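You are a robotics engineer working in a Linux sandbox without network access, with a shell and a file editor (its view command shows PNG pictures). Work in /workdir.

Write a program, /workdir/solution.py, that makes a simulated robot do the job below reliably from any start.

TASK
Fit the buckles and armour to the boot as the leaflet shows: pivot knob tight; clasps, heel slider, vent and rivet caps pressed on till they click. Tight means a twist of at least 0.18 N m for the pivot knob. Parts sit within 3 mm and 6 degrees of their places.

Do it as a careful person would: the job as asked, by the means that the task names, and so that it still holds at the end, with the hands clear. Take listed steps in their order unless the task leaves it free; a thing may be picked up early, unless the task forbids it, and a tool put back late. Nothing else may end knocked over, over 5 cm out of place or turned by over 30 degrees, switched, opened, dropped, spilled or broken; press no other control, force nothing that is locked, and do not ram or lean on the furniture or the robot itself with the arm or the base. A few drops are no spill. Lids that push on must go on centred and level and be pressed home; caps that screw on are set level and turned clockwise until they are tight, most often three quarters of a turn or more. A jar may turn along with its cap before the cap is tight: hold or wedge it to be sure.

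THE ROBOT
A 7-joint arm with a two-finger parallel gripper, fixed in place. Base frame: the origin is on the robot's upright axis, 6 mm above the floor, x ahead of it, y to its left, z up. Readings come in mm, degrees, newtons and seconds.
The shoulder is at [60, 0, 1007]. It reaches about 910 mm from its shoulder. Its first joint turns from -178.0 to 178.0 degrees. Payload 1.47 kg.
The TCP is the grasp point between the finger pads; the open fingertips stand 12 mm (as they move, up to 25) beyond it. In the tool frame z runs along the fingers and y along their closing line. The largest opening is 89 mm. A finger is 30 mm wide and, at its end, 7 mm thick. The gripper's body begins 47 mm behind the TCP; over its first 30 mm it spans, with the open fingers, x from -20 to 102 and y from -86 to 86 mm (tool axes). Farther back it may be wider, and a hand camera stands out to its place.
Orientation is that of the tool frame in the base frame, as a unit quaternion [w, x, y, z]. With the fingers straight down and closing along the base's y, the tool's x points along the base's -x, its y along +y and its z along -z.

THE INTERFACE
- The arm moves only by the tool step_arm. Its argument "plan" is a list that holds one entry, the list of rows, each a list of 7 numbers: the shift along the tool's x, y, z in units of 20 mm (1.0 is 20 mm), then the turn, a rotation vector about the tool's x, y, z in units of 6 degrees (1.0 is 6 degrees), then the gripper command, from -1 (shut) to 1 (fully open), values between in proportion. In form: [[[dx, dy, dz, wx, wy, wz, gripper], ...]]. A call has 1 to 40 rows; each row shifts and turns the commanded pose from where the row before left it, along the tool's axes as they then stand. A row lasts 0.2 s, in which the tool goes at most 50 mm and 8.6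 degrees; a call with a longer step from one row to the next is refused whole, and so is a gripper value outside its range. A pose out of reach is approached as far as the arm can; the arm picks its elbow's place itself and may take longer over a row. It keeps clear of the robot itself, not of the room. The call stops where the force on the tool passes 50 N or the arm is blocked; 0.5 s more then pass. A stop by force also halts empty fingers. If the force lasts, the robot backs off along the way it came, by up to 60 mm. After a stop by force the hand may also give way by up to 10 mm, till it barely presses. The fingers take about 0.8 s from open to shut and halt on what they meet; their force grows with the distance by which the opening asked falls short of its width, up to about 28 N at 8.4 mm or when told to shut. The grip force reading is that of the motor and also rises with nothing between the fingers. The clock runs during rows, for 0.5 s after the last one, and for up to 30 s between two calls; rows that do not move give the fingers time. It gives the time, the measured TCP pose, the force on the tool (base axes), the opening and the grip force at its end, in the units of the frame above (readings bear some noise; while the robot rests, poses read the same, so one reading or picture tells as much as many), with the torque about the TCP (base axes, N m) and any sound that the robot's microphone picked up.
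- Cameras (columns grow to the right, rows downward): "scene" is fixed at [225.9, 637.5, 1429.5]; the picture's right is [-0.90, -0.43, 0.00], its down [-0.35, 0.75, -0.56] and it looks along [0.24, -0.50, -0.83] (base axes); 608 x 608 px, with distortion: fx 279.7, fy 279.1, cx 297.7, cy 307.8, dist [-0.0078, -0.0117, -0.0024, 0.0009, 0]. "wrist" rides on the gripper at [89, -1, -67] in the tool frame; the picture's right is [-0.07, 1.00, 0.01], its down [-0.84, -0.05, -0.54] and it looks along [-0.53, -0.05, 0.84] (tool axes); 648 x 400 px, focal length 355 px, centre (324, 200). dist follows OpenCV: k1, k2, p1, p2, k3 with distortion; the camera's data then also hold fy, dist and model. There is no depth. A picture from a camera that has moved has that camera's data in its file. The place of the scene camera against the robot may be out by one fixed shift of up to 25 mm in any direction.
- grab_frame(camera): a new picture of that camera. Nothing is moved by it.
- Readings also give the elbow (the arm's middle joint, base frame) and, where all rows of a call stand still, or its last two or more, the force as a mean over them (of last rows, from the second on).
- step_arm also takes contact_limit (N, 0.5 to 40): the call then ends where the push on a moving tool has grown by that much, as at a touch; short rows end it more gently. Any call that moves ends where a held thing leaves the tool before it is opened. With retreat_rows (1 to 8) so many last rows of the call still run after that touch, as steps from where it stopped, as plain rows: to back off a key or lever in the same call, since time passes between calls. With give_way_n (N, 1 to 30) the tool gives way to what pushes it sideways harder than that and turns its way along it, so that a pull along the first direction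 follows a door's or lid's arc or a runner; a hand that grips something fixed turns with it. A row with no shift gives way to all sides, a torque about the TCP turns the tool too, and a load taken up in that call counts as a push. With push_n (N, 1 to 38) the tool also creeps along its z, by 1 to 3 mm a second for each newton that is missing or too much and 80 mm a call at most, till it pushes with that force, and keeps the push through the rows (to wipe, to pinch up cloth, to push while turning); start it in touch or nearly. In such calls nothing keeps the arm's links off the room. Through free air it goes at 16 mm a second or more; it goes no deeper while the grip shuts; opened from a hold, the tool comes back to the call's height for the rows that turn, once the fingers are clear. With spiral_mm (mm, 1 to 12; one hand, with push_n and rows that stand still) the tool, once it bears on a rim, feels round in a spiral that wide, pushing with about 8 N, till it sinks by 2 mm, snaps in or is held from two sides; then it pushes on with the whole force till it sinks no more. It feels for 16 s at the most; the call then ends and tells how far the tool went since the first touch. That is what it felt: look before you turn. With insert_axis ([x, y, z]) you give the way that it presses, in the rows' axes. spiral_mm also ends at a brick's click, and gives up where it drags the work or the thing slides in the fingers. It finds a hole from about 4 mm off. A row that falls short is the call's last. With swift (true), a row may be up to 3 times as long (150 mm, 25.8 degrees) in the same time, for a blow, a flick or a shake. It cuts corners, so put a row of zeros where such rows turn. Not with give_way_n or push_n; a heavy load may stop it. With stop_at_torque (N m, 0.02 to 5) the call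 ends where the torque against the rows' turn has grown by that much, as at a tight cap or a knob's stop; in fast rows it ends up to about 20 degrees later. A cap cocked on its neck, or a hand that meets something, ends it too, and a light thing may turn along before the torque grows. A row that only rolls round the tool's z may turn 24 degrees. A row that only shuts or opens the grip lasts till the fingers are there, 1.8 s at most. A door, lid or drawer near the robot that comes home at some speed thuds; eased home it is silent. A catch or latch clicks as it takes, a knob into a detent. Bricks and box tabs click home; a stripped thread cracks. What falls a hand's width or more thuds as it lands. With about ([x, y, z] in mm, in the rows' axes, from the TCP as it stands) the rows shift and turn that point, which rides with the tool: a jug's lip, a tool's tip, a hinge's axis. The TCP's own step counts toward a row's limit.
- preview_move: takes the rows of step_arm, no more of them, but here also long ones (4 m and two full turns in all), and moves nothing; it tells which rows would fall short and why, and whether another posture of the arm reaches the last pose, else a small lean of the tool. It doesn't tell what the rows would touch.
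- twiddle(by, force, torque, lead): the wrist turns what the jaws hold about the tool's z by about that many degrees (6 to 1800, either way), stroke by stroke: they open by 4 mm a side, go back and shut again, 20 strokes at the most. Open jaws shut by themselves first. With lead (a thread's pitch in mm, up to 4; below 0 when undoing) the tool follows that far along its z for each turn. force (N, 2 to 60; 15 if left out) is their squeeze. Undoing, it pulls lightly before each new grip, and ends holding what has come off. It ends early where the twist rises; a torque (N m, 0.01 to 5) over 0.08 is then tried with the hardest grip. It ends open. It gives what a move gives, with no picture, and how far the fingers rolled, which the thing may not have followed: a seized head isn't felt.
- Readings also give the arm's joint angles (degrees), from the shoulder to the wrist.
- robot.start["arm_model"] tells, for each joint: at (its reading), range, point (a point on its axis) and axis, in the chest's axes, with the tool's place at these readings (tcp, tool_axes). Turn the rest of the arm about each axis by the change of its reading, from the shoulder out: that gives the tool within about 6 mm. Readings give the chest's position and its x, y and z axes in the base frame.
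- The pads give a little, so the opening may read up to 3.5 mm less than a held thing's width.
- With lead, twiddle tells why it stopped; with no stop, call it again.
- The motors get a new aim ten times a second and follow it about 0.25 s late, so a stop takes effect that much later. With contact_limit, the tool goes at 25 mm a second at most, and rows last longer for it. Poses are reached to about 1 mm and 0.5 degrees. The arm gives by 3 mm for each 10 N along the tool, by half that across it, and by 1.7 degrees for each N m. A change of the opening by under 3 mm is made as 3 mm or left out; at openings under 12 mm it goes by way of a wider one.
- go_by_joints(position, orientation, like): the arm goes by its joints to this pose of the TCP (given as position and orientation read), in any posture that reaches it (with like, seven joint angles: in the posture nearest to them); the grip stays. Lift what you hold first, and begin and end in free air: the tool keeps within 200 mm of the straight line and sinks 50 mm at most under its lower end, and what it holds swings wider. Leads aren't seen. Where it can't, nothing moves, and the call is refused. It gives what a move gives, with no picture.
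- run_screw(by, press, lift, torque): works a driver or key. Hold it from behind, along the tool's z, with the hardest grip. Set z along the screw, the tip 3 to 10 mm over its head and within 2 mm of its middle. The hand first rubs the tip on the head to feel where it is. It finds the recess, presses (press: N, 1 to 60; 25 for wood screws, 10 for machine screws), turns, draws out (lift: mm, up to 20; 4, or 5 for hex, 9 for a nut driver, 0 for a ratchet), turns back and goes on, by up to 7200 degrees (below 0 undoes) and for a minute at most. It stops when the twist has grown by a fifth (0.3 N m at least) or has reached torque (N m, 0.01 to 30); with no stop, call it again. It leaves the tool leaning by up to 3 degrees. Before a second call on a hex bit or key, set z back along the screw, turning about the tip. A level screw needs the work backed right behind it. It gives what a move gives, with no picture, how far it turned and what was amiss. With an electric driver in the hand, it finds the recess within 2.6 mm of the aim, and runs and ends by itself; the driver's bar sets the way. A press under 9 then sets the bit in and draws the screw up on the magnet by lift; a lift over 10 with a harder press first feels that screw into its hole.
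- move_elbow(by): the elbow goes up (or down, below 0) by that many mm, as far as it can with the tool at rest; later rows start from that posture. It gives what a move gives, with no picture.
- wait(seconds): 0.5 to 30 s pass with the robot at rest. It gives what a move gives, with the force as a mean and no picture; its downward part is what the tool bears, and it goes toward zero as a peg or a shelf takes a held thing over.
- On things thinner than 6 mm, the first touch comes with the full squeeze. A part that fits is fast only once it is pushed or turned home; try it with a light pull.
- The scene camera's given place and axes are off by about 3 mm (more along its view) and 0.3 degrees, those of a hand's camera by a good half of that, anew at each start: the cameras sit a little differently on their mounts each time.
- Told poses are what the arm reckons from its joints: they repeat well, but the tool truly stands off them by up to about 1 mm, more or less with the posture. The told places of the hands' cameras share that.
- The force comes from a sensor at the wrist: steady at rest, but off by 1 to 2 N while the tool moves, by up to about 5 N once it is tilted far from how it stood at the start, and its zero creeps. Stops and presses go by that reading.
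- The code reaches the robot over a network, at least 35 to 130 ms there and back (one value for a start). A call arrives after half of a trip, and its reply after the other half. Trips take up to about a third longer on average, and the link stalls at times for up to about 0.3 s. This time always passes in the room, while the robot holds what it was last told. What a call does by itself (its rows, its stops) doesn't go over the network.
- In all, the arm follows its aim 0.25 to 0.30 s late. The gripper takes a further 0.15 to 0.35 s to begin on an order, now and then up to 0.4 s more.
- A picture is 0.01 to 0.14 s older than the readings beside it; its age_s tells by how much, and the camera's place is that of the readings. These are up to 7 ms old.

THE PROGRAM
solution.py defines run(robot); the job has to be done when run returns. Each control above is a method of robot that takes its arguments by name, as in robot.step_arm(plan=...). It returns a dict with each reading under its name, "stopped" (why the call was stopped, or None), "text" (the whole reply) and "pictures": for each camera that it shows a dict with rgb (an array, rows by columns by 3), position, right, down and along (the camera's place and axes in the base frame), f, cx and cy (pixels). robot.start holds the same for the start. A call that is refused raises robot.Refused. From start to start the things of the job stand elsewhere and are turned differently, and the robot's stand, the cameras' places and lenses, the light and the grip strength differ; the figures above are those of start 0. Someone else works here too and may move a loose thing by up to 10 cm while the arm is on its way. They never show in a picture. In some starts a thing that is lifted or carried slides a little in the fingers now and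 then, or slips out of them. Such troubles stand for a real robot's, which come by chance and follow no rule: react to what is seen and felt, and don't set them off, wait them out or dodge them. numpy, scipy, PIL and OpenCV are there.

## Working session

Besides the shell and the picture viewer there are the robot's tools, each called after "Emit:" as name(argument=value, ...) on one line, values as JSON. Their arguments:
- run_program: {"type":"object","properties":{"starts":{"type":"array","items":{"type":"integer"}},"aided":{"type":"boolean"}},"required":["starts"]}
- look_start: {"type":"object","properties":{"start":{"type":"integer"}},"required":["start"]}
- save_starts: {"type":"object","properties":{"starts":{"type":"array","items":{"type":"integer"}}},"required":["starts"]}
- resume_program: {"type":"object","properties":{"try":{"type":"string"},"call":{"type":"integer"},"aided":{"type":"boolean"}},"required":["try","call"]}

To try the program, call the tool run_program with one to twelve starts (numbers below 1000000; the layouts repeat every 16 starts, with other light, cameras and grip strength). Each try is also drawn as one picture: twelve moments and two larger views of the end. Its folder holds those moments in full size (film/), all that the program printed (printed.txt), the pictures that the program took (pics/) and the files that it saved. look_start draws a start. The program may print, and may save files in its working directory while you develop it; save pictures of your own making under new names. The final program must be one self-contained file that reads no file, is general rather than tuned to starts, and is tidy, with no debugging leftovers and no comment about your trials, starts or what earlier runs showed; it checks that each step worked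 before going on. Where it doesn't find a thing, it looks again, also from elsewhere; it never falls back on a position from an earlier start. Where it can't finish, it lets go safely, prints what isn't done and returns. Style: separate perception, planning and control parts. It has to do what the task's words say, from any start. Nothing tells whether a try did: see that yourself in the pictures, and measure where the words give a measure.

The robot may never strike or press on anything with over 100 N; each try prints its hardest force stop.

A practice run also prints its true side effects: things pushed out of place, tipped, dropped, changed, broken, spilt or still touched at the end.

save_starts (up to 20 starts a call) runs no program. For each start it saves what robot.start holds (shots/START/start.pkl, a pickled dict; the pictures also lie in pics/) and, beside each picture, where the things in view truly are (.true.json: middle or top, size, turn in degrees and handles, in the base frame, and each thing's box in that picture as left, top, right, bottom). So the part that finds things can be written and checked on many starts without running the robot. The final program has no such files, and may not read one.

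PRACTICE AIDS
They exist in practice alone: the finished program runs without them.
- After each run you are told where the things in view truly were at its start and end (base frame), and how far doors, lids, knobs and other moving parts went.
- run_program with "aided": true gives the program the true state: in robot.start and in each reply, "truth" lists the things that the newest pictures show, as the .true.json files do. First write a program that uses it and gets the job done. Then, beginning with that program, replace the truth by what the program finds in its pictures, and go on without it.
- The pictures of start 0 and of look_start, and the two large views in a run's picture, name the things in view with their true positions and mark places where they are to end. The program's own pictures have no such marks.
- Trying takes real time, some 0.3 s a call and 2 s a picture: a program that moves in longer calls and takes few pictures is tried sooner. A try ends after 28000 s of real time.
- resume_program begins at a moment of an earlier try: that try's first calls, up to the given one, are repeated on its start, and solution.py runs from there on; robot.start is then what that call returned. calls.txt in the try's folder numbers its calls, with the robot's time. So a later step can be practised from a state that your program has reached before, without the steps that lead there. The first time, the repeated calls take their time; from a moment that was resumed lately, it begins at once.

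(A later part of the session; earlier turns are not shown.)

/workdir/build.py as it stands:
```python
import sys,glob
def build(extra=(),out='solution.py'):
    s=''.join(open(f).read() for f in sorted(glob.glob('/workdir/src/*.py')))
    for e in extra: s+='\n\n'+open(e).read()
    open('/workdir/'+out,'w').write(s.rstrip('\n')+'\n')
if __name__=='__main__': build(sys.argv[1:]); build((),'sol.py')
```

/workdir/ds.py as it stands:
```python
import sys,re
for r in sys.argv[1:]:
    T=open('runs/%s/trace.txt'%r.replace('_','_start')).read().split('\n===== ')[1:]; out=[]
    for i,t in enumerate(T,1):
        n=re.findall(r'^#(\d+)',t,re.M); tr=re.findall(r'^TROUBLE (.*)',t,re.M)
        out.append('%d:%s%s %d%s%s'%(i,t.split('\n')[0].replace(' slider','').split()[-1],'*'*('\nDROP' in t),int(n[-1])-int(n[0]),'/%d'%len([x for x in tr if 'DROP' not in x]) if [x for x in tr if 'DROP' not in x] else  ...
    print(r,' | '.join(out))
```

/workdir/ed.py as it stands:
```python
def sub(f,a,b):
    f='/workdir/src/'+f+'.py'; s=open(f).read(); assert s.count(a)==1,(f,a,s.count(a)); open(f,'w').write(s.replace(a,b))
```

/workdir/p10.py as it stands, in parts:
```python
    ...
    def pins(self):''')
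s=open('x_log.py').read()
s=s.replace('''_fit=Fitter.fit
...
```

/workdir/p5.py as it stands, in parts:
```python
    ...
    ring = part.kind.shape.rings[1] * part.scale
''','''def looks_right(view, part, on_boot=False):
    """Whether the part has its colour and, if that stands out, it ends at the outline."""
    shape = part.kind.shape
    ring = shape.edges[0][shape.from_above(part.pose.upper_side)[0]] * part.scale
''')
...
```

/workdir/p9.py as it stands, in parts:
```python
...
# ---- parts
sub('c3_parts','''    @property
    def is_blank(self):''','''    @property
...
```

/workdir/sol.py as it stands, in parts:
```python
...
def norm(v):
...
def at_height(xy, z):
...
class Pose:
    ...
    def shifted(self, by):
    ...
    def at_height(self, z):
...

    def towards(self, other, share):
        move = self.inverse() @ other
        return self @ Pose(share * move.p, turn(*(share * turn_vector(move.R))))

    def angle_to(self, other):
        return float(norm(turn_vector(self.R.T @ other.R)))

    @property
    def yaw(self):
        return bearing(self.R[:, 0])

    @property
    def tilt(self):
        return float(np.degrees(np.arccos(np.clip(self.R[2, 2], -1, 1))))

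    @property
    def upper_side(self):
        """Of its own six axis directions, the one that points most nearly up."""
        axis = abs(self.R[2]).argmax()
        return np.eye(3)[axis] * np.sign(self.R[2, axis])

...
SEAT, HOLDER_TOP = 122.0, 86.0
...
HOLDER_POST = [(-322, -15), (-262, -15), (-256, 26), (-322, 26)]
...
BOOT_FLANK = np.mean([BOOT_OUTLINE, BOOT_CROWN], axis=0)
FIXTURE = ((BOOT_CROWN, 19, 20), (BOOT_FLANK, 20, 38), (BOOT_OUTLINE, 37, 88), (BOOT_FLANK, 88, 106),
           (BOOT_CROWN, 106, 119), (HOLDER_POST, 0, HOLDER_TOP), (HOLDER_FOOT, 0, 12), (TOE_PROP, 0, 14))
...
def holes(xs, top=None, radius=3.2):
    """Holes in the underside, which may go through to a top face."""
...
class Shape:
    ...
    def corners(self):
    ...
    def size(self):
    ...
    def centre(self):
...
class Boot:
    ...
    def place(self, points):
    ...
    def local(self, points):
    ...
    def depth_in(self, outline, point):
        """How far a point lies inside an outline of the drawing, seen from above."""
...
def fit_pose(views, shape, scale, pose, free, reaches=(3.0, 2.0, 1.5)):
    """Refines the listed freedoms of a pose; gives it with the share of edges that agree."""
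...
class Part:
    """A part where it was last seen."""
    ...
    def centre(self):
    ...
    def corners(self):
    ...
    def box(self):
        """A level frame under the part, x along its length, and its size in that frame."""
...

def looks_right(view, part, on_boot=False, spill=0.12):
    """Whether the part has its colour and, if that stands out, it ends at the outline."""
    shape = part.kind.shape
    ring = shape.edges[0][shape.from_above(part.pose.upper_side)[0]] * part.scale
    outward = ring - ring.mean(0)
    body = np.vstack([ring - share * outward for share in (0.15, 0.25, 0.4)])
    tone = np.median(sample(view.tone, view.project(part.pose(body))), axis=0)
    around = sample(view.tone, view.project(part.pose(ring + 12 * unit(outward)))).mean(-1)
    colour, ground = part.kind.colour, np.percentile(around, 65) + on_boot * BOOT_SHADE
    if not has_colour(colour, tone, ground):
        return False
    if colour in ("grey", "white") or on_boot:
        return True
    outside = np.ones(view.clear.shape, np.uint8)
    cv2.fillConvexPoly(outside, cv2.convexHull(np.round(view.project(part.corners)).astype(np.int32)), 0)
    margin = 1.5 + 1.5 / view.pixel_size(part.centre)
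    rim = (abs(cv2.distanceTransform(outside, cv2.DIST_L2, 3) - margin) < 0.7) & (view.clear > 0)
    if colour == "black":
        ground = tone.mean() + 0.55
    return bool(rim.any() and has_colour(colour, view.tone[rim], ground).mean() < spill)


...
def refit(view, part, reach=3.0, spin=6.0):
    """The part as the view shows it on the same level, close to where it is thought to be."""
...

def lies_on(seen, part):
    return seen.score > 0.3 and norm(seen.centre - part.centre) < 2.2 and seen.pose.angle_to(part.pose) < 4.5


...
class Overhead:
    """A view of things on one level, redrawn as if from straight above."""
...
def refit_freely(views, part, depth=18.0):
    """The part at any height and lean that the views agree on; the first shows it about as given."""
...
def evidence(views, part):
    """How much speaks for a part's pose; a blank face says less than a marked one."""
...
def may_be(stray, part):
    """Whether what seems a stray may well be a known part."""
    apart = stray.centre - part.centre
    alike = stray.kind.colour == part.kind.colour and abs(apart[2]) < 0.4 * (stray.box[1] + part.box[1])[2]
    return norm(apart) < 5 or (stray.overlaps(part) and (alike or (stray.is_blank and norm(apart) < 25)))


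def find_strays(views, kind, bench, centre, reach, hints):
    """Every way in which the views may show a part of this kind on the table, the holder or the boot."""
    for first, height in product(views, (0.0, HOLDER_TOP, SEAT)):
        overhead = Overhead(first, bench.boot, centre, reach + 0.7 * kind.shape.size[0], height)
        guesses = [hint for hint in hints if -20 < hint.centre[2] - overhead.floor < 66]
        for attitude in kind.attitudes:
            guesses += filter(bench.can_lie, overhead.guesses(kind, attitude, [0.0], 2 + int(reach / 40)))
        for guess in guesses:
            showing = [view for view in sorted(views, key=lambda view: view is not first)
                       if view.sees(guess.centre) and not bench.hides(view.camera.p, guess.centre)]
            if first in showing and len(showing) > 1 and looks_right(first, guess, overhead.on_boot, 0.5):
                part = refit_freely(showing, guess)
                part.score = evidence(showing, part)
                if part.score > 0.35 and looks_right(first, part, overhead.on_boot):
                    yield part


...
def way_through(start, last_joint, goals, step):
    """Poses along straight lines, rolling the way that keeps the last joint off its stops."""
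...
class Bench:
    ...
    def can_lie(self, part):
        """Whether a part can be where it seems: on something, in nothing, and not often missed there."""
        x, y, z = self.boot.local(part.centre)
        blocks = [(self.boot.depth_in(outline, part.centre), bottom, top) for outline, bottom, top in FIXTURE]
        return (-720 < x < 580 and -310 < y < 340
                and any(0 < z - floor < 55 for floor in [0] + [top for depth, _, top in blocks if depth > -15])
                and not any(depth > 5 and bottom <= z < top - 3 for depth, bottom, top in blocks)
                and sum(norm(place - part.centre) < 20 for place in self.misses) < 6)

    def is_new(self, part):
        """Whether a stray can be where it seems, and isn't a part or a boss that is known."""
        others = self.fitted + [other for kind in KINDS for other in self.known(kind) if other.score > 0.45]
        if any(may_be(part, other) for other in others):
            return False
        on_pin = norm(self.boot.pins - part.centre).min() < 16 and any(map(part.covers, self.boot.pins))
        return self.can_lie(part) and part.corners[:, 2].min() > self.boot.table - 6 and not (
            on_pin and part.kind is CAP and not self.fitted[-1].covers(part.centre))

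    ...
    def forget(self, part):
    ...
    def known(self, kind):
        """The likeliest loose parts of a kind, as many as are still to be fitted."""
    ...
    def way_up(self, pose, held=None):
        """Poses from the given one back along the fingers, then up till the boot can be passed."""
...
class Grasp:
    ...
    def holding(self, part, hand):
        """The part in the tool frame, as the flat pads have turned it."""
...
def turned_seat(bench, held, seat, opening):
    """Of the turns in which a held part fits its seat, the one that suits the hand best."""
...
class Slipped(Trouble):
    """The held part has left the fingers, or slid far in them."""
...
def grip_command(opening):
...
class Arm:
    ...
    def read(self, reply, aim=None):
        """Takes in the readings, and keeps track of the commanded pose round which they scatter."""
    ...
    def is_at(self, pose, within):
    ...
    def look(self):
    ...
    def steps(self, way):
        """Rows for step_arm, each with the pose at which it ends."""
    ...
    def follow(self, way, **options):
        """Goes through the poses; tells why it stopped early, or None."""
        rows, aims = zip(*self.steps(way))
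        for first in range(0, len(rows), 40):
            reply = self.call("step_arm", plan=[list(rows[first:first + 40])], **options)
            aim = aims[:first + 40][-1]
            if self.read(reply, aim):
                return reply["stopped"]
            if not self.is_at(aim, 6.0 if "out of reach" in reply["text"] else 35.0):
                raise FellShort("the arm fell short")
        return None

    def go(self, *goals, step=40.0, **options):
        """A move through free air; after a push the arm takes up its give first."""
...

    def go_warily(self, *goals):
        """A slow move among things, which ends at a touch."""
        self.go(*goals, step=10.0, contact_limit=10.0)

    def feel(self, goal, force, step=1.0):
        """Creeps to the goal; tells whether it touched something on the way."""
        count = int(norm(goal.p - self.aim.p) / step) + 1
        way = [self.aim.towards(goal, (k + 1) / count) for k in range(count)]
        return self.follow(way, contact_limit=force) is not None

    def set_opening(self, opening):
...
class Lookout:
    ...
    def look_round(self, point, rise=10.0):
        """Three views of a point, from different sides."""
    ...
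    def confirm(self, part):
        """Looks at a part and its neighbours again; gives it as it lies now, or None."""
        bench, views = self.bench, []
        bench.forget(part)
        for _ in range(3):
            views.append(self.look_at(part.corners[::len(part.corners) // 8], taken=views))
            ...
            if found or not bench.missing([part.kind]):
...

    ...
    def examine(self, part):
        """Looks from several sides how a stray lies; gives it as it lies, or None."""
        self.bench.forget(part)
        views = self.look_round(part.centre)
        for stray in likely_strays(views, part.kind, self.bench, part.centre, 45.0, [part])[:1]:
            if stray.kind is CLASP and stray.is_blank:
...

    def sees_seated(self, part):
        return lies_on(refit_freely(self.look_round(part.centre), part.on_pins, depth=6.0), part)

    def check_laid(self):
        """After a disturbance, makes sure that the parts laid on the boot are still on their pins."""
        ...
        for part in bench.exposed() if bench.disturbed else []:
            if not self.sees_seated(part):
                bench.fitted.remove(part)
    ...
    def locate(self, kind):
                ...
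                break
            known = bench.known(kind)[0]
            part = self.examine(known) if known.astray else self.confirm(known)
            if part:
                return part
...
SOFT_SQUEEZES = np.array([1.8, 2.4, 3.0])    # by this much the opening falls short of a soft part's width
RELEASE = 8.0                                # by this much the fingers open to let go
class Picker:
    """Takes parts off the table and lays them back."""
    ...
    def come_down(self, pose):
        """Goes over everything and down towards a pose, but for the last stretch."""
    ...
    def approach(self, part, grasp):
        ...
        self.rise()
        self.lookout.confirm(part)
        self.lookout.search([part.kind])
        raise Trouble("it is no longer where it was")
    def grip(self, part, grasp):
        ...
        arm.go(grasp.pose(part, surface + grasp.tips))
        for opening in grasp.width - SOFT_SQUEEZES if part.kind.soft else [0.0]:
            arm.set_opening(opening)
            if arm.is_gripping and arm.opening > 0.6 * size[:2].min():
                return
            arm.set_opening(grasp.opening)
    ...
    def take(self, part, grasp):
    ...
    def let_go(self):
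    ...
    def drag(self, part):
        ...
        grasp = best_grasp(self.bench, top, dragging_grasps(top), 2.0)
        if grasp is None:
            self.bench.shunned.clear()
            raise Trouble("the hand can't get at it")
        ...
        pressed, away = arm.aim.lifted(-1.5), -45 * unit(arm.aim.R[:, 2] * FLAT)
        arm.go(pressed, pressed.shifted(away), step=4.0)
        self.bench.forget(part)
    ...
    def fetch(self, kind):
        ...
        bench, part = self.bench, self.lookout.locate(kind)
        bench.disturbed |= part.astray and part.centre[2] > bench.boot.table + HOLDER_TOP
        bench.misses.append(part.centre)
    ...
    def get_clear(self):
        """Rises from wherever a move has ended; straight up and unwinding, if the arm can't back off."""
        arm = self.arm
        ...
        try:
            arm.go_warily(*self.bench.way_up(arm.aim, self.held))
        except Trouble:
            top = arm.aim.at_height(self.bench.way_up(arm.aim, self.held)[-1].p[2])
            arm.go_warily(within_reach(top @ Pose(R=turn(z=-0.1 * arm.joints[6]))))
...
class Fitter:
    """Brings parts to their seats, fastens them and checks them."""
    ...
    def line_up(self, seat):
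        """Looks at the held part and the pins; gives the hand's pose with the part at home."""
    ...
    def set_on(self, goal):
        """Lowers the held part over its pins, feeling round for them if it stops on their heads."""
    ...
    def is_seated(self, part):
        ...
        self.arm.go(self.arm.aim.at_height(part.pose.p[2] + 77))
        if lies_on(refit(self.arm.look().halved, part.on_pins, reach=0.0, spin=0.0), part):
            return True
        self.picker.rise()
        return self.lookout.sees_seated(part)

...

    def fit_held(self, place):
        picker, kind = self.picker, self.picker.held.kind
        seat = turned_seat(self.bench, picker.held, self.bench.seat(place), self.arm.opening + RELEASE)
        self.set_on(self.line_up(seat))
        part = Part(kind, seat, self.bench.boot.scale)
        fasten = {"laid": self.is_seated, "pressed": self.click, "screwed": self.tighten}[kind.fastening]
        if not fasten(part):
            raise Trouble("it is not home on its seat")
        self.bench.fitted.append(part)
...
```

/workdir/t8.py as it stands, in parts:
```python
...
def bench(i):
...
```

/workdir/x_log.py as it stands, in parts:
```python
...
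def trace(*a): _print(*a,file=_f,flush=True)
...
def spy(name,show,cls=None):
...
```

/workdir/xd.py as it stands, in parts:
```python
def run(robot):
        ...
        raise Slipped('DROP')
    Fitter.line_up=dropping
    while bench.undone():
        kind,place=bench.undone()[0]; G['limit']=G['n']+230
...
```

```bash
cd /workdir && cat > p12.py <<'E'
from ed import sub
sub('e1_arm','''            if self.read(reply, aim):
                return reply["stopped"]
            if not self.is_at(aim, 6.0''','''            stop = self.read(reply, aim)
            if stop and "robot's body" not in stop:
                return stop
            if stop or not self.is_at(aim, 6.0''')
sub('e1_arm','''    def go_warily(self, *goals):
        """A slow move among things, which ends at a touch."""
        self.go(*goals, step=10.0, contact_limit=10.0)''','''    def go_warily(self, *goals, force=10.0):
        """A slow move among things, which ends at a touch."""
        self.go(*goals, step=10.0, contact_limit=force)''')
sub('e1_arm','''        count = int(norm(goal.p - self.aim.p) / step) + 1
        way = [self.aim.towards(goal, (k + 1) / count) for k in range(count)]
        return self.follow(way, contact_limit=force) is not None''','''        return bool(self.follow(way_through(self.aim, self.joints[6], [goal], step), contact_limit=force))''')
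# seated check
sub('c3_parts','''    @property
    def on_pins(self):
        """The part as it looks when pins fill its holes."""
        return replace(self, kind=replace(self.kind, shape=self.kind.shape.plain))

''','')
sub('c3_parts','''def lies_on(seen, part):
    return seen.score > 0.3 and norm(seen.centre - part.centre) < 2.2 and seen.pose.angle_to(part.pose) < 4.5
''','''def show_seated(views, part):
    """Whether the views show a part's outline where it is meant to be."""
    shape = part.kind.shape.plain
    free = [0, 1] + [2] * (len(views) > 1) + [5] * bool(shape.period)
    pose, score = fit_pose(views, shape, part.scale, part.pose, free)
    off = pose.p - part.pose.p
    return score > 0.33 and norm(off[:2]) < 2.2 and abs(off[2]) < 3.0 and pose.angle_to(part.pose) < 4.5
''')
sub('e2_look','''    def sees_seated(self, part):
        return lies_on(refit_freely(self.look_round(part.centre), part.on_pins, depth=6.0), part)

''','')
sub('e2_look','''if not self.sees_seated(part):''','''if not show_seated(self.look_round(part.centre), part):''')
sub('e3_job','''lies_on(refit(self.arm.look().halved, part.on_pins, reach=0.0, spin=0.0), part)''','''show_seated([self.arm.look().halved], part)''')
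sub('e3_job','''self.lookout.sees_seated(part)''','''show_seated(self.lookout.look_round(part.centre), part)''')
# strays
sub('e2_look','''        self.bench.forget(part)
        views = self.look_round(part.centre)
''','''        views = self.look_round(part.centre)
''')
sub('e2_look','''        bench, views = self.bench, []
        bench.forget(part)
''','''        bench, views = self.bench, []
''')
sub('e2_look','''            known = bench.known(kind)[0]
''','''            known = bench.known(kind)[0]
            bench.forget(known)
''')
sub('e3_job','''        self.lookout.confirm(part)
''','''        self.bench.forget(part)
        self.lookout.confirm(part)
''')
sub('c3_parts','''    alike = stray.kind.colour == part.kind.colour and abs(apart[2]) < 0.4 * (stray.box[1] + part.box[1])[2]
''','''    colours = {thing.kind.colour.replace("white", "grey") for thing in (stray, part)}
    alike = len(colours) == 1 and abs(apart[2]) < 0.4 * (stray.box[1] + part.box[1])[2]
''')
sub('c3_parts','''def looks_right(view, part, on_boot=False, spill=0.12):
    """Whether the part has its colour and, if that stands out, it ends at the outline."""
    shape = part.kind.shape
''','''def looks_right(view, part, on_boot=False):
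    """Whether the part has its colour, and that ends at the outline; less so if the edges fit well."""
    shape, spill = part.kind.shape, max(0.12, part.score - 0.5)
''')
sub('c3_parts','''    for first, height in product(views, (0.0, HOLDER_TOP, SEAT)):
        overhead = Overhead(first, bench.boot, centre, reach + 0.7 * kind.shape.size[0], height)
''','''    holder = bench.boot.place(at_height(HOLDER_POST, HOLDER_TOP).mean(0))
    areas = ((centre, reach, 0.0), (centre, reach, SEAT), (holder, 30.0, HOLDER_TOP))
    for first, (middle, within, height) in product(views, areas):
        overhead = Overhead(first, bench.boot, middle, within + 0.7 * kind.shape.size[0], height)
''')
sub('c3_parts','''looks_right(first, guess, overhead.on_boot, 0.5):
                part = refit_freely(showing, guess)
                part.score = evidence(showing, part)
                if part.score > 0.35 and looks_right(first, part, overhead.on_boot):
                    yield part
''','''looks_right(first, replace(guess, score=1.0), overhead.on_boot):
                part = refit_freely(showing, guess)
                if part.score > 0.35 and looks_right(first, part, overhead.on_boot):
                    yield replace(part, score=evidence(showing, part))
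''')
sub('c3_parts','''looks_right(first, replace(guess, score=1.0), overhead.on_boot)''','''looks_right(first, guess, overhead.on_boot)''')
sub('c3_parts','''guesses = [hint for hint in hints if -20''','''guesses = [replace(hint, score=1.0) for hint in hints if -20''')
sub('d_plan','''        blocks = [(self.boot.depth_in(outline, part.centre), bottom, top) for outline, bottom, top in FIXTURE]
        return (-720 < x < 580 and -310 < y < 340
                and any(0 < z - floor < 55 for floor in [0] + [top for depth, _, top in blocks if depth > -15])
                and not any(depth > 5 and bottom <= z < top - 3 for depth, bottom, top in blocks)
                and sum(norm(place - part.centre) < 20 for place in self.misses) < 6)
''','''        floors = [0.0] + [top for outline, top in ((BOOT_FLANK, SEAT - 8), (HOLDER_POST, HOLDER_TOP))
                          if self.boot.depth_in(outline, part.centre) > -12]
        buried = any(bottom <= z < top - 3 and self.boot.depth_in(outline, part.centre) > 5
                     for outline, bottom, top in FIXTURE)
        return (-720 < x < 580 and -310 < y < 340 and any(0 < z - floor < 55 for floor in floors) and not buried
                and sum(norm(place - part.centre) < 20 for place in self.misses) < 6)
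''')
# grip, drag, get clear, fasten
sub('e3_job','''        for opening in grasp.width - SOFT_SQUEEZES if part.kind.soft else [0.0]:
            arm.set_opening(opening)
            if arm.is_gripping and arm.opening > 0.6 * size[:2].min():
''','''        narrowest = np.ptp(grasp.holding(part, arm.pose).corners[:, 1])
        for opening in grasp.width - SOFT_SQUEEZES if part.kind.soft else [0.0]:
            arm.set_opening(opening)
            if arm.is_gripping and 0.85 * narrowest - 1 < arm.opening < grasp.width + 4:
''')
sub('e3_job','''        if grasp is None:
            self.bench.shunned''','''        if grasp is None or self.bench.is_raised(part):
            self.bench.shunned''')
sub('e3_job','''arm.go(pressed, pressed.shifted(away), step=4.0)''','''arm.go_warily(pressed, pressed.shifted(away), force=15.0)''')
sub('e3_job','''part.astray and part.centre[2] > bench.boot.table + HOLDER_TOP''','''bench.is_raised(part)''')
sub('d_plan','''    def is_new(self, part):''','''    def is_raised(self, part):
        return self.boot.local(part.centre)[2] > HOLDER_TOP

    def is_new(self, part):''')
sub('e3_job','''            arm.go_warily(*self.bench.way_up(arm.aim, self.held))
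        except Trouble:
''','''            arm.go_warily(*self.bench.way_up(arm.aim, self.held), force=20.0)
        except Trouble as trouble:
            if arm.is_gripping and not isinstance(trouble, FellShort):
                self.let_go()
''')
sub('e3_job','''"""Rises from wherever a move has ended; straight up and unwinding, if the arm can't back off."""''','''"""Backs off from wherever a move has ended, or else rises straight; it lets go of what is stuck."""''')
sub('e3_job','''    def fit_held(self, place):
        picker, kind = self.picker, self.picker.held.kind
        seat = turned_seat(self.bench, picker.held, self.bench.seat(place), self.arm.opening + RELEASE)
        self.set_on(self.line_up(seat))
        part = Part(kind, seat, self.bench.boot.scale)
        fasten = {"laid": self.is_seated, "pressed": self.click, "screwed": self.tighten}[kind.fastening]
        if not fasten(part):
''','''    def fasten(self, part, hand):
        """Finishes a part that the hand has set on its pins, and starts anew if that is upset."""
        finish = {"laid": self.is_seated, "pressed": self.click, "screwed": self.tighten}[part.kind.fastening]
        for _ in range(2):
            with suppress(Trouble):
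                return finish(part)
            self.picker.get_clear()
            self.picker.come_down(hand)
        return finish(part)

    def fit_held(self, place):
        picker = self.picker
        seat = turned_seat(self.bench, picker.held, self.bench.seat(place), self.arm.opening + RELEASE)
        part, goal = Part(picker.held.kind, seat, self.bench.boot.scale), self.line_up(seat)
        self.set_on(goal)
        if not self.fasten(part, goal):
''')
s=open('x_log.py').read()
import re
s=re.sub(r"    if who=='is_seated'.*\n","",s)
s=re.sub(r"spy\('refit_freely'.*\n","spy('fit_pose',lambda w,r,v,sh,k,p,*a: w=='show_seated' and trace('check' if len(v)==1 else 'second',round(r[1],2),r[0].p-p.p,round(r[0].angle_to(p),1)))\n",s)
open('x_log.py','w').write(s)
s=open('xd.py').read()
s=s.replace("    Fitter.line_up=dropping\n","""    Fitter.line_up=dropping; take=Picker.take
    def taking(self,part,grasp):
        take(self,part,grasp)
        if G['drop'] and (rng.random()<0.55 or bench.boot.local(part.centre)[0]<-300):
            G['drop']=False
            rows,aims=map(list,zip(*arm.steps(way_through(arm.aim,arm.joints[6],bench.way_up(arm.aim,self.held),40))))
            k=int(rng.integers(1,len(rows)))
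            for r in rows[k:]: r[6]=grip_command(arm.opening+8)
            arm.grip=rows[-1][6]
            with suppress(Slipped): arm.read(robot.step_arm(plan=[rows]))
            trace('DROP rising',bench.boot.local(aims[k].p).round())
            raise Slipped('DROP')
    Picker.take=taking
""")
open('xd.py','w').write(s)
E
python3 p12.py; python3 build.py && python3 -u smoke.py && python3 build.py x_log.py xd.py
```

```text
ratchet strap: it has shifted in the fingers
ok
```

Emit:
run_program(starts=[3,5,8,13], aided=true)

```text
start 3: the program ran to its end; ended at 2873 s after 1428 calls; force stops 0; side effects: none; picture: runs/032_start3/film.png
truly, at the start (base frame, mm): ratchet strap middle [76.0, 552.0, 763.0], turned -34.0 degrees; buckle frame middle [112.0, 637.0, 753.0], turned -87.0 degrees; ratchet strap middle [115.0, 525.0, 763.0], turned -34.0 degrees; buckle frame middle [224.0, 619.0, 753.0], turned -46.0 degrees; ratchet strap middle [155.0, 499.0, 763.0], turned -34.0 degrees; buckle frame middle [267.0, 553.0, 753.0], turned -40.0 degrees; ankle pad middle [576.0, 94.0, 752.0], turned -71.0 degrees; ankle guard middle [674.0, 124.0, 752.0], turned 7.0 degrees; toe slider middle [765.0, 45.0, 753.0], turned -40.0 degrees; buckle clasp middle [268.0, 422.0, 756.0], turned -36.0 degrees; buckle clasp middle [359.0, 397.0, 756.0], turned -56.0 degrees; buckle clasp middle [319.0, 254.0, 756.0], turned -26.0 degrees; pivot knob middle [679.0, 27.0, 755.0], turned -37.0 degrees; heel slider middle [696.0, 222.0, 755.0], turned -46.0 degrees; air vent middle [834.0, 201.0, 754.0], turned -28.0 degrees; rivet cap middle [663.0, -55.0, 754.0], turned -75.0 degrees
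truly, at the end (base frame, mm): 
pivot knob: it slipped out of the fingers

start 5: the program ran to its end; ended at 3220 s after 1475 calls; force stops 0; side effects: none; picture: runs/032_start5/film.png
truly, at the start (base frame, mm): ratchet strap middle [58.0, 617.0, 765.0], turned -29.0 degrees; buckle frame middle [260.0, 710.0, 755.0], turned -52.0 degrees; ratchet strap middle [101.0, 593.0, 765.0], turned -29.0 degrees; buckle frame middle [245.0, 487.0, 755.0], turned -85.0 degrees; ratchet strap middle [144.0, 570.0, 765.0], turned -29.0 degrees; buckle frame middle [752.0, 156.0, 755.0], turned 131.0 degrees; ankle pad middle [640.0, 74.0, 754.0], turned -18.0 degrees; ankle guard middle [577.0, 176.0, 754.0], turned -9.0 degrees; toe slider middle [759.0, 49.0, 755.0], turned -40.0 degrees; buckle clasp middle [323.0, 426.0, 758.0], turned -39.0 degrees; buckle clasp middle [358.0, 365.0, 758.0], turned -48.0 degrees; buckle clasp middle [437.0, 326.0, 758.0], turned -42.0 degrees; pivot knob middle [591.0, -2.0, 757.0], turned -30.0 degrees; heel slider middle [670.0, 206.0, 757.0], turned -16.0 degrees; air vent middle [653.0, 3.0, 756.0], turned 144.0 degrees; rivet cap middle [880.0, 220.0, 756.0], turned -17.0 degrees
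truly, at the end (base frame, mm): ratchet strap middle [403.0, 445.0, 878.0], turned -44.0 degrees; buckle frame middle [439.0, 483.0, 886.0], turned 136.0 degrees; ratchet strap middle [442.0, 407.0, 878.0], turned -43.0 degrees; buckle frame middle [479.0, 445.0, 886.0], turned -44.0 degrees; ratchet strap middle [363.0, 483.0, 878.0], turned -44.0 degrees; buckle frame middle [400.0, 521.0, 886.0], turned -44.0 degrees; ankle pad middle [542.0, 344.0, 880.0], turned -4.0 degrees; ankle guard middle [531.0, 355.0, 889.0], turned -44.0 degrees; toe slider middle [489.0, 192.0, 881.0], turned -44.0 degrees; buckle clasp middle [439.0, 483.0, 894.0], turned -44.0 degrees; buckle clasp middle [479.0, 445.0, 894.0], turned -44.0 degrees; buckle clasp middle [400.0, 521.0, 894.0], turned 136.0 degrees; heel slider middle [612.0, 319.0, 883.0], turned -44.0 degrees; air vent middle [540.0, 254.0, 882.0], turned 136.0 degrees; rivet cap middle [475.0, 176.0, 893.0], turned -89.0 degrees; rivet cap middle [503.0, 206.0, 893.0], turned 28.0 degrees
buckle frame: it slipped out of the fingers
buckle frame: it slipped out of the fingers
buckle frame: it does not go over its pins
buckle frame: it slipped out of the fingers
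buckle frame: it slipped out of the fingers

start 8: the program ran to its end; ended at 2726 s after 1351 calls; force stops 0; side effects: none; picture: runs/032_start8/film.png
truly, at the start (base frame, mm): ratchet strap middle [42.0, 596.0, 751.0], turned -46.0 degrees; buckle frame middle [145.0, 701.0, 742.0], turned -28.0 degrees; ratchet strap middle [76.0, 561.0, 751.0], turned -46.0 degrees; buckle frame middle [543.0, -44.0, 742.0], turned 163.0 degrees; ratchet strap middle [109.0, 526.0, 751.0], turned -46.0 degrees; buckle frame middle [202.0, 611.0, 742.0], turned -37.0 degrees; ankle pad middle [492.0, 46.0, 741.0], turned -35.0 degrees; ankle guard middle [578.0, 78.0, 741.0], turned -54.0 degrees; toe slider middle [637.0, 5.0, 742.0], turned -99.0 degrees; buckle clasp middle [302.0, 356.0, 745.0], turned -18.0 degrees; buckle clasp middle [212.0, 325.0, 745.0], turned -51.0 degrees; buckle clasp middle [392.0, 261.0, 745.0], turned -104.0 degrees; pivot knob middle [753.0, 125.0, 744.0], turned -16.0 degrees; heel slider middle [655.0, 166.0, 744.0], turned -70.0 degrees; air vent middle [167.0, 471.0, 743.0], turned 167.0 degrees; rivet cap middle [533.0, -118.0, 742.0], turned -7.0 degrees
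truly, at the end (base frame, mm): ratchet strap middle [367.0, 393.0, 871.0], turned -49.0 degrees; buckle frame middle [447.0, 386.0, 879.0], turned -49.0 degrees; ratchet strap middle [330.0, 436.0, 871.0], turned -49.0 degrees; buckle frame middle [409.0, 429.0, 879.0], turned -49.0 degrees; ratchet strap middle [405.0, 350.0, 871.0], turned -49.0 degrees; buckle frame middle [372.0, 473.0, 879.0], turned -49.0 degrees; ankle guard middle [492.0, 287.0, 881.0], turned -49.0 degrees; toe slider middle [436.0, 121.0, 874.0], turned -49.0 degrees; buckle clasp middle [401.0, 299.0, 745.0], turned -133.0 degrees; buckle clasp middle [447.0, 387.0, 888.0], turned -49.0 degrees; buckle clasp middle [409.0, 430.0, 888.0], turned -49.0 degrees; heel slider middle [574.0, 244.0, 876.0], turned -49.0 degrees; air vent middle [494.0, 182.0, 875.0], turned 131.0 degrees; rivet cap middle [419.0, 107.0, 886.0], turned -124.0 degrees; rivet cap middle [452.0, 135.0, 886.0], turned 26.0 degrees
buckle frame: it is no longer where it was
FAILED LIMIT

start 13: the program ran to its end; ended at 2461 s after 1173 calls; force stops 0; side effects: none; picture: runs/032_start13/film.png
truly, at the start (base frame, mm): ratchet strap middle [92.0, 541.0, 754.0], turned -23.0 degrees; buckle frame middle [152.0, 767.0, 744.0], turned -80.0 degrees; ratchet strap middle [137.0, 522.0, 754.0], turned -23.0 degrees; buckle frame middle [224.0, 704.0, 744.0], turned -74.0 degrees; ratchet strap middle [181.0, 503.0, 754.0], turned -23.0 degrees; buckle frame middle [315.0, 630.0, 744.0], turned -56.0 degrees; ankle pad middle [467.0, 24.0, 743.0], turned -66.0 degrees; ankle guard middle [582.0, 135.0, 743.0], turned -74.0 degrees; toe slider middle [659.0, -5.0, 744.0], turned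 -38.0 degrees; buckle clasp middle [309.0, 410.0, 747.0], turned -56.0 degrees; buckle clasp middle [269.0, 423.0, 747.0], turned -45.0 degrees; buckle clasp middle [342.0, 261.0, 747.0], turned -64.0 degrees; pivot knob middle [514.0, -21.0, 746.0], turned -73.0 degrees; heel slider middle [714.0, 184.0, 745.0], turned -93.0 degrees; air vent middle [774.0, 171.0, 745.0], turned -45.0 degrees; rivet cap middle [623.0, 53.0, 744.0], turned -50.0 degrees
truly, at the end (base frame, mm): ratchet strap middle [383.0, 439.0, 864.0], turned -52.0 degrees; buckle frame middle [423.0, 471.0, 872.0], turned -51.0 degrees; ratchet strap middle [416.0, 397.0, 864.0], turned -51.0 degrees; buckle frame middle [390.0, 512.0, 872.0], turned -51.0 degrees; ratchet strap middle [350.0, 480.0, 864.0], turned -50.0 degrees; buckle frame middle [456.0, 429.0, 872.0], turned -52.0 degrees; ankle guard middle [496.0, 336.0, 874.0], turned -51.0 degrees; toe slider middle [435.0, 182.0, 867.0], turned -51.0 degrees; buckle clasp middle [456.0, 429.0, 880.0], turned 128.0 degrees; buckle clasp middle [390.0, 512.0, 880.0], turned 129.0 degrees; buckle clasp middle [423.0, 471.0, 880.0], turned 129.0 degrees; pivot knob middle [505.0, 324.0, 885.0], turned -58.0 degrees; heel slider middle [569.0, 291.0, 868.0], turned 129.0 degrees; air vent middle [492.0, 237.0, 868.0], turned 128.0 degrees; rivet cap middle [451.0, 195.0, 878.0], turned -94.0 degrees; rivet cap middle [419.0, 170.0, 878.0], turned -61.0 degrees
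buckle clasp: the arm fell short
ankle pad: it slipped out of the fingers
heel slider: the fingers missed it
```

```bash
cd /workdir && ls && wc -l src/*.py && python3 ds.py 032_8 | head -60
```

```text
P0.npy
Q.npy
build.py
dd.py
ds.py
dv.py
ed.py
hull.npy
jj.sh
kin.py
lg.py
lib0.py
ns.py
p1.py
p10.py
p11.py
p12.py
p2.py
p3.py
p4.py
p5.py
p6.py
p7.py
p8.py
p9.py
pics
runs
seg.sh
shots
smoke.py
sol.py
solution.py
split.py
src
src_v18
src_v22
src_v26
src_v30
st.py
start0
sv.py
t1.py
t10.py
t11.py
t12.py
t13.py
t14.py
t15.py
t16.py
t17.py
t18.py
t2.py
t20.py
t21.py
t22.py
t23.py
t24.py
t25.py
t26.py
t27.py
t28.py
t3.py
t30.py
t31.py
t32.py
t33.py
t34.py
t35.py
t36.py
t37.py
t38.py
t39.py
t4.py
t5.py
t6.py
t7.py
t8.py
t8b.py
t9.py
tc.py
tr.sh
trace.txt
tt.py
v
vw.py
x1.py
x2.py
x3.py
x_log.py
xd.py
xe.py
xk.py
xr.py
   135 src/a_head.py
   229 src/b_shapes.py
   113 src/c1_view.py
   165 src/c2_boot.py
   448 src/c3_parts.py
   461 src/d_plan.py
   163 src/e1_arm.py
   197 src/e2_look.py
   339 src/e3_job.py
  2250 total
032_8 1:strap 23 | 2:strap* 56 | 3:strap* 62 | 4:frame* 66 | 5:frame* 151/1 | 6:frame* 70 | 7:clasp* 236/1 FAIL | 8:clasp* 64 | 9:clasp* 78 | 10:pad* 73 | 11:guard* 85 | 12:knob* 63 | 13:vent* 48 | 14:heel 38 | 15:toe 21 | 16:cap* 108 | 17:cap* 46
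```

```bash
cd /workdir && python3 ds.py 032_5 | head -60; cat src/e3_job.py
```

```text
032_5 1:strap 23 | 2:strap* 57 | 3:strap 21 | 4:frame 218/3 | 5:frame* 100 | 6:frame* 196/2 | 7:clasp* 239 | 8:clasp* 85 | 9:clasp* 81 | 10:pad* 50 | 11:guard* 104 | 12:knob 30 | 13:vent* 46 | 14:heel 39 | 15:toe* 50 | 16:cap 21 | 17:cap 50
# ======================================================================================
# Control: fetching parts
# ======================================================================================

SOFT_SQUEEZES = np.array([1.8, 2.4, 3.0])    # by this much the opening falls short of a soft part's width
RELEASE = 8.0                                # by this much the fingers open to let go


class Picker:
    """Takes parts off the table and lays them back."""

    def __init__(self, arm, bench, lookout):
        self.arm, self.bench, self.lookout = arm, bench, lookout
        self.held = None    # the part that was taken and isn't accounted for yet, in the tool frame

    def rise(self):
        self.arm.go(*self.bench.way_up(self.arm.aim, self.held))

    def come_down(self, pose):
        """Goes over everything and down towards a pose, but for the last stretch."""
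        way = self.bench.way_up(pose, self.held)[::-1]
        self.arm.travel(way[0])
        self.arm.go_warily(way[0], *way[1:-1])

    def approach(self, part, grasp):
        """Brings the open hand close to a part; gives the part as it shows from there."""
        self.arm.set_opening(grasp.opening)
        self.come_down(grasp.pose(part, 1.0))
        seen = refit(self.arm.look(), part)
        if seen.score > 0.3:
            return seen
        if part.astray:
            return part
        self.rise()
        self.bench.forget(part)
        self.lookout.confirm(part)
        self.lookout.search([part.kind])
        raise Trouble("it is no longer where it was")

    def grip(self, part, grasp):
        """Feels for the surface beside the part, and shuts the fingers just over it."""
        arm, size, underside = self.arm, part.box[1], grasp.spot(part)[2]
        arm.go_warily(grasp.pose(part, 1.0) @ Pose([0, 0, -25]))
        arm.go(grasp.pose(part, 4.5), step=4.0, contact_limit=4.0)
        touched = arm.feel(arm.aim.lifted(underside - 4 - lowest_tip(arm.aim, arm.opening)), 2.5)
        surface = lowest_tip(arm.pose, arm.opening) - underside if touched or part.astray else 0.0
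        if surface > max(5.0, 0.55 * size[2] * part.astray):
            raise Trouble("the fingers met something")
        arm.go(grasp.pose(part, surface + grasp.tips))
        narrowest = np.ptp(grasp.holding(part, arm.pose).corners[:, 1])
        for opening in grasp.width - SOFT_SQUEEZES if part.kind.soft else [0.0]:
            arm.set_opening(opening)
            if arm.is_gripping and 0.85 * narrowest - 1 < arm.opening < grasp.width + 4:
                return
            arm.set_opening(grasp.opening)
        raise Trouble("the fingers missed it")

    def take(self, part, grasp):
        with trying(self.bench, grasp.pose(part, 1.0)):
            part = self.approach(part, grasp)
            self.grip(part, grasp)
        self.bench.forget(part)
        self.held = grasp.holding(part, self.arm.pose)

    def let_go(self):
        self.arm.set_opening(self.arm.opening + RELEASE)

    def carry(self, pose):
        """Brings the held part close to a pose on the table, no higher than need be."""
        arm = self.arm
        legs = low_way(self.bench, arm.aim, arm.joints[6], pose, self.held, arm.opening)
        if not legs:
            self.rise()
            self.come_down(pose)
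            return
        up, down = legs
        arm.go(*up)
        try:
            arm.go(down[0])
        except FellShort:
            arm.go(up[-1])
            raise
        arm.go_warily(*down)

    def touch_down(self, pose):
        if not self.arm.feel(pose.lifted(4), 3.0, step=3.0):
            self.arm.feel(pose.lifted(-3), 3.0)

    def put_down(self):
        """Lays the held part on a free place of the table, as nearly upright as the grip allows."""
        arm = self.arm
        spot = free_spot(self.bench, arm.pose, self.held, arm.opening + RELEASE)
        if spot is None:
            raise Trouble("there is no room to lay it down")
        with trying(self.bench, spot):
            self.carry(spot)
            self.touch_down(spot)
        self.let_go()
        self.bench.update(replace(self.held.moved(arm.pose), score=1.0))
        self.held = None
        self.rise()

    def drag(self, part):
        """Draws a part out of a corner with the shut fingertips."""
        arm, top = self.arm, part.moved(Pose(part.box[1] * UP))
        grasp = best_grasp(self.bench, top, dragging_grasps(top), 2.0)
        if grasp is None or self.bench.is_raised(part):
            self.bench.shunned.clear()
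            raise Trouble("the hand can't get at it")
        self.bench.shunned.append((grasp.pose(top, 1.0), 5.0))
        arm.set_opening(0.0)
        self.come_down(grasp.pose(top, 0.0))
        self.touch_down(grasp.pose(top, 0.0))
        pressed, away = arm.aim.lifted(-1.5), -45 * unit(arm.aim.R[:, 2] * FLAT)
        arm.go_warily(pressed, pressed.shifted(away), force=15.0)
        self.bench.forget(part)
        self.bench.update(replace(part.moved(Pose(away / 2)), astray=True))
        self.rise()

    def fetch(self, kind):
        """Takes a part of this kind upright, or else moves or turns it; tells whether it is held."""
        bench, part = self.bench, self.lookout.locate(kind)
        bench.disturbed |= bench.is_raised(part)
        bench.misses.append(part.centre)
        direct = not part.astray and best_grasp(bench, part, fitting_grasps(part), 4.0)
        grasp = direct or best_grasp(bench, part, moving_grasps(part), 2.0)
        if not grasp:
            self.drag(part)
            return False
        self.take(part, grasp)
        bench.misses.pop()
        if direct and abs(self.arm.opening - grasp.width) < 1.5 + kind.soft:
            self.held = squared_up(self.held)
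            self.rise()
            return True
        self.held.astray |= bool(direct)
        self.put_down()
        return False

    def get_clear(self):
        """Backs off from wherever a move has ended, or else rises straight; it lets go of what is stuck."""
        arm = self.arm
        arm.raise_elbow()
        try:
            arm.go_warily(*self.bench.way_up(arm.aim, self.held), force=20.0)
        except Trouble as trouble:
            if arm.is_gripping and not isinstance(trouble, FellShort):
                self.let_go()
            top = arm.aim.at_height(self.bench.way_up(arm.aim, self.held)[-1].p[2])
            arm.go_warily(within_reach(top @ Pose(R=turn(z=-0.1 * arm.joints[6]))))

    def empty_hand(self):
        """Gets the hand clear, and lays down what it holds."""
        self.get_clear()
        if self.held and self.arm.is_gripping:
            self.held.astray = True
            self.put_down()

    def recover(self):
        """Empties the hand, and finds a part that has got away."""
        self.empty_hand()
        if self.held:
            kind, self.held = self.held.kind, None
            self.arm.set_opening(FULL_OPENING)
            self.lookout.hunt(kind, self.arm.pose.p)


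# ======================================================================================
# Control: fitting parts
# ======================================================================================

HOME = 2.0           # a part that stops nearer than this over its seat has reached it
PRESS = 38.0
KNOB_TORQUE = 0.26   # N m; tight is 0.18
ATTEMPTS = 24


class Fitter:
    """Brings parts to their seats, fastens them and checks them."""

    def __init__(self, arm, bench):
        self.arm, self.bench = arm, bench
        self.lookout = Lookout(arm, bench)
        self.picker = Picker(arm, bench, self.lookout)
        self.drifts = []    # places on the boot, each with how far off the arm's readings were there

    def drift(self, view, seat):
        """By how much the bare pins near a seat show off their places."""
        boot, held = self.bench.boot, self.picker.held.moved(view.tool)
        bare = [n for n in self.bench.bare_pins() if not hides(view, held, boot.pins[n], 6.0)]
        offsets = [view.on_plane(pixel, boot.pins[n, 2]) - boot.pins[n]
                   for n, pixel in boot.measure(view, 2.0, bare).items()]
        offsets = [offset for offset in offsets if norm(offset) < 1.8]
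        if offsets:
            self.drifts.insert(0, (seat.p, np.median(offsets, axis=0)))
        return min(self.drifts, key=lambda d: norm(d[0] - seat.p), default=(None, np.zeros(3)))[1]

    def line_up(self, seat):
        """Looks at the held part and the pins; gives the hand's pose with the part at home."""
        arm, held = self.arm, self.picker.held
        hover = (seat @ held.pose.inverse()) @ Pose([-25, 0, -42])
        arm.travel(hover.at_height(max(hover.p[2], self.bench.travel_height)))
        arm.go(hover)
        view = arm.look()
        seen = refit_held(view, held)
        if seen.score < 0.2:
            raise Trouble("it has shifted in the fingers")
        if seen.score > 0.45 and 1.0 < seen.pose.p[2] - held.pose.p[2] < 5.0:
            self.picker.held = held = seen
        return (seat @ held.pose.inverse()).shifted(self.drift(view, seat))

    def gap(self, goal):
        return self.arm.pose.p[2] - goal.p[2]

    def set_on(self, goal):
        """Lowers the held part over its pins, feeling round for them if it stops on their heads."""
        arm, kind = self.arm, self.picker.held.kind
        arm.go(goal.lifted(42), goal.lifted(31))
        arm.clicked = False
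        with suppress(Slipped):
            arm.feel(goal.lifted(-5), 3.0 if kind.soft else 6.0)
            if kind.fastening == "screwed":
                arm.push(4.0, rows=8, roll=150.0)
            elif kind.fastening == "pressed" and not arm.clicked:
                arm.push(PRESS, spiral_mm=3)
            for _ in range(2):
                if kind.fastening == "laid" and self.gap(goal) > HOME:
                    arm.push(5.0 if kind.soft else 10.0, spiral_mm=3)
        if self.gap(goal) > kind.slack and not arm.clicked:
            raise Trouble("it does not go over its pins")
        self.picker.let_go()

    def press_top(self, part):
        """Presses on the middle of a part with the shut fingertips."""
        arm = self.arm
        top = part.pose(part.kind.shape.size * part.scale * UP) + fingertip(0.0) * UP
        touch = min((Pose(top, hand_axes(part.pose.yaw + flip)) for flip in (0, 180)), key=strain)
        self.picker.rise()
        arm.set_opening(0.0)
        self.picker.come_down(touch)
        self.picker.touch_down(touch)
        arm.push(PRESS, rows=8)
        arm.go(touch.lifted(30))

    def is_seated(self, part):
        """Looks whether the part lies on its seat; in doubt, also from other sides."""
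        self.arm.go(self.arm.aim.at_height(part.pose.p[2] + 77))
        if show_seated([self.arm.look().halved], part):
            return True
        self.picker.rise()
        return show_seated(self.lookout.look_round(part.centre), part)

    def click(self, part):
        for _ in range(3):
            if not self.arm.clicked:
                self.press_top(part)
        return self.arm.clicked

    def tighten(self, part):
        """Turns the knob till it is tight, following it down its thread."""
        grasp = replace(fitting_grasps(part)[0], yaw=azimuth(part.centre) - part.pose.yaw)
        home, gap = grasp.pose(part, grasp.tips), KNOB_THREAD
        self.arm.go(home.lifted(gap))
        for _ in range(8):
            self.arm.feel(home.lifted(max(gap - 1.0, 0.0)), 12.0, step=5.0)
            angle, tight = self.arm.twist(720, KNOB_TORQUE)
            gap -= KNOB_LEAD * angle / 360
            if tight:
                return self.is_seated(part)
        return False

    def fasten(self, part, hand):
        """Finishes a part that the hand has set on its pins, and starts anew if that is upset."""
        finish = {"laid": self.is_seated, "pressed": self.click, "screwed": self.tighten}[part.kind.fastening]
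        for _ in range(2):
            with suppress(Trouble):
                return finish(part)
            self.picker.get_clear()
            self.picker.come_down(hand)
        return finish(part)

    def fit_held(self, place):
        picker = self.picker
        seat = turned_seat(self.bench, picker.held, self.bench.seat(place), self.arm.opening + RELEASE)
        part, goal = Part(picker.held.kind, seat, self.bench.boot.scale), self.line_up(seat)
        self.set_on(goal)
        if not self.fasten(part, goal):
            raise Trouble("it is not home on its seat")
        self.bench.fitted.append(part)
        picker.held = None

    def fit_next(self):
        """Does the first step that is undone."""
        kind, place = self.bench.undone()[0]
        for _ in range(ATTEMPTS):
            try:
                self.picker.recover()
                self.lookout.check_laid()
                kind, place = self.bench.undone()[0]
                if self.picker.fetch(kind):
                    self.fit_held(place)
                    return
            except NotFound:
                raise
            except Trouble as trouble:
                self.bench.disturbed = True
                print(f"{kind.name}: {trouble}")
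        raise Trouble(f"the {kind.name} would not go on")

    def fit_all(self):
        for _ in range(2 * len(STEPS)):
            self.fit_next()
            if not self.bench.undone():
                return
        raise Trouble("parts keep coming off")

    def withdraw(self):
        """Leaves the hand empty and clear of everything."""
        for _ in range(3):
            try:
                self.picker.empty_hand()
                return
            except Trouble as trouble:
                print(f"withdrawing: {trouble}")


def run(robot):
    fitter = None
    try:
        arm = Arm(robot)
        fitter = Fitter(arm, Bench(measure_boot(arm, find_boot(arm))))
        fitter.lookout.survey()
        fitter.fit_all()
        print("All parts are fitted.")
    except Trouble as trouble:
        undone = fitter.bench.undone() if fitter else STEPS
        print(f"Stopped, as {trouble}. Not fitted: {', '.join(kind.name for kind, _ in undone)}.")
    if fitter:
        fitter.withdraw()
```

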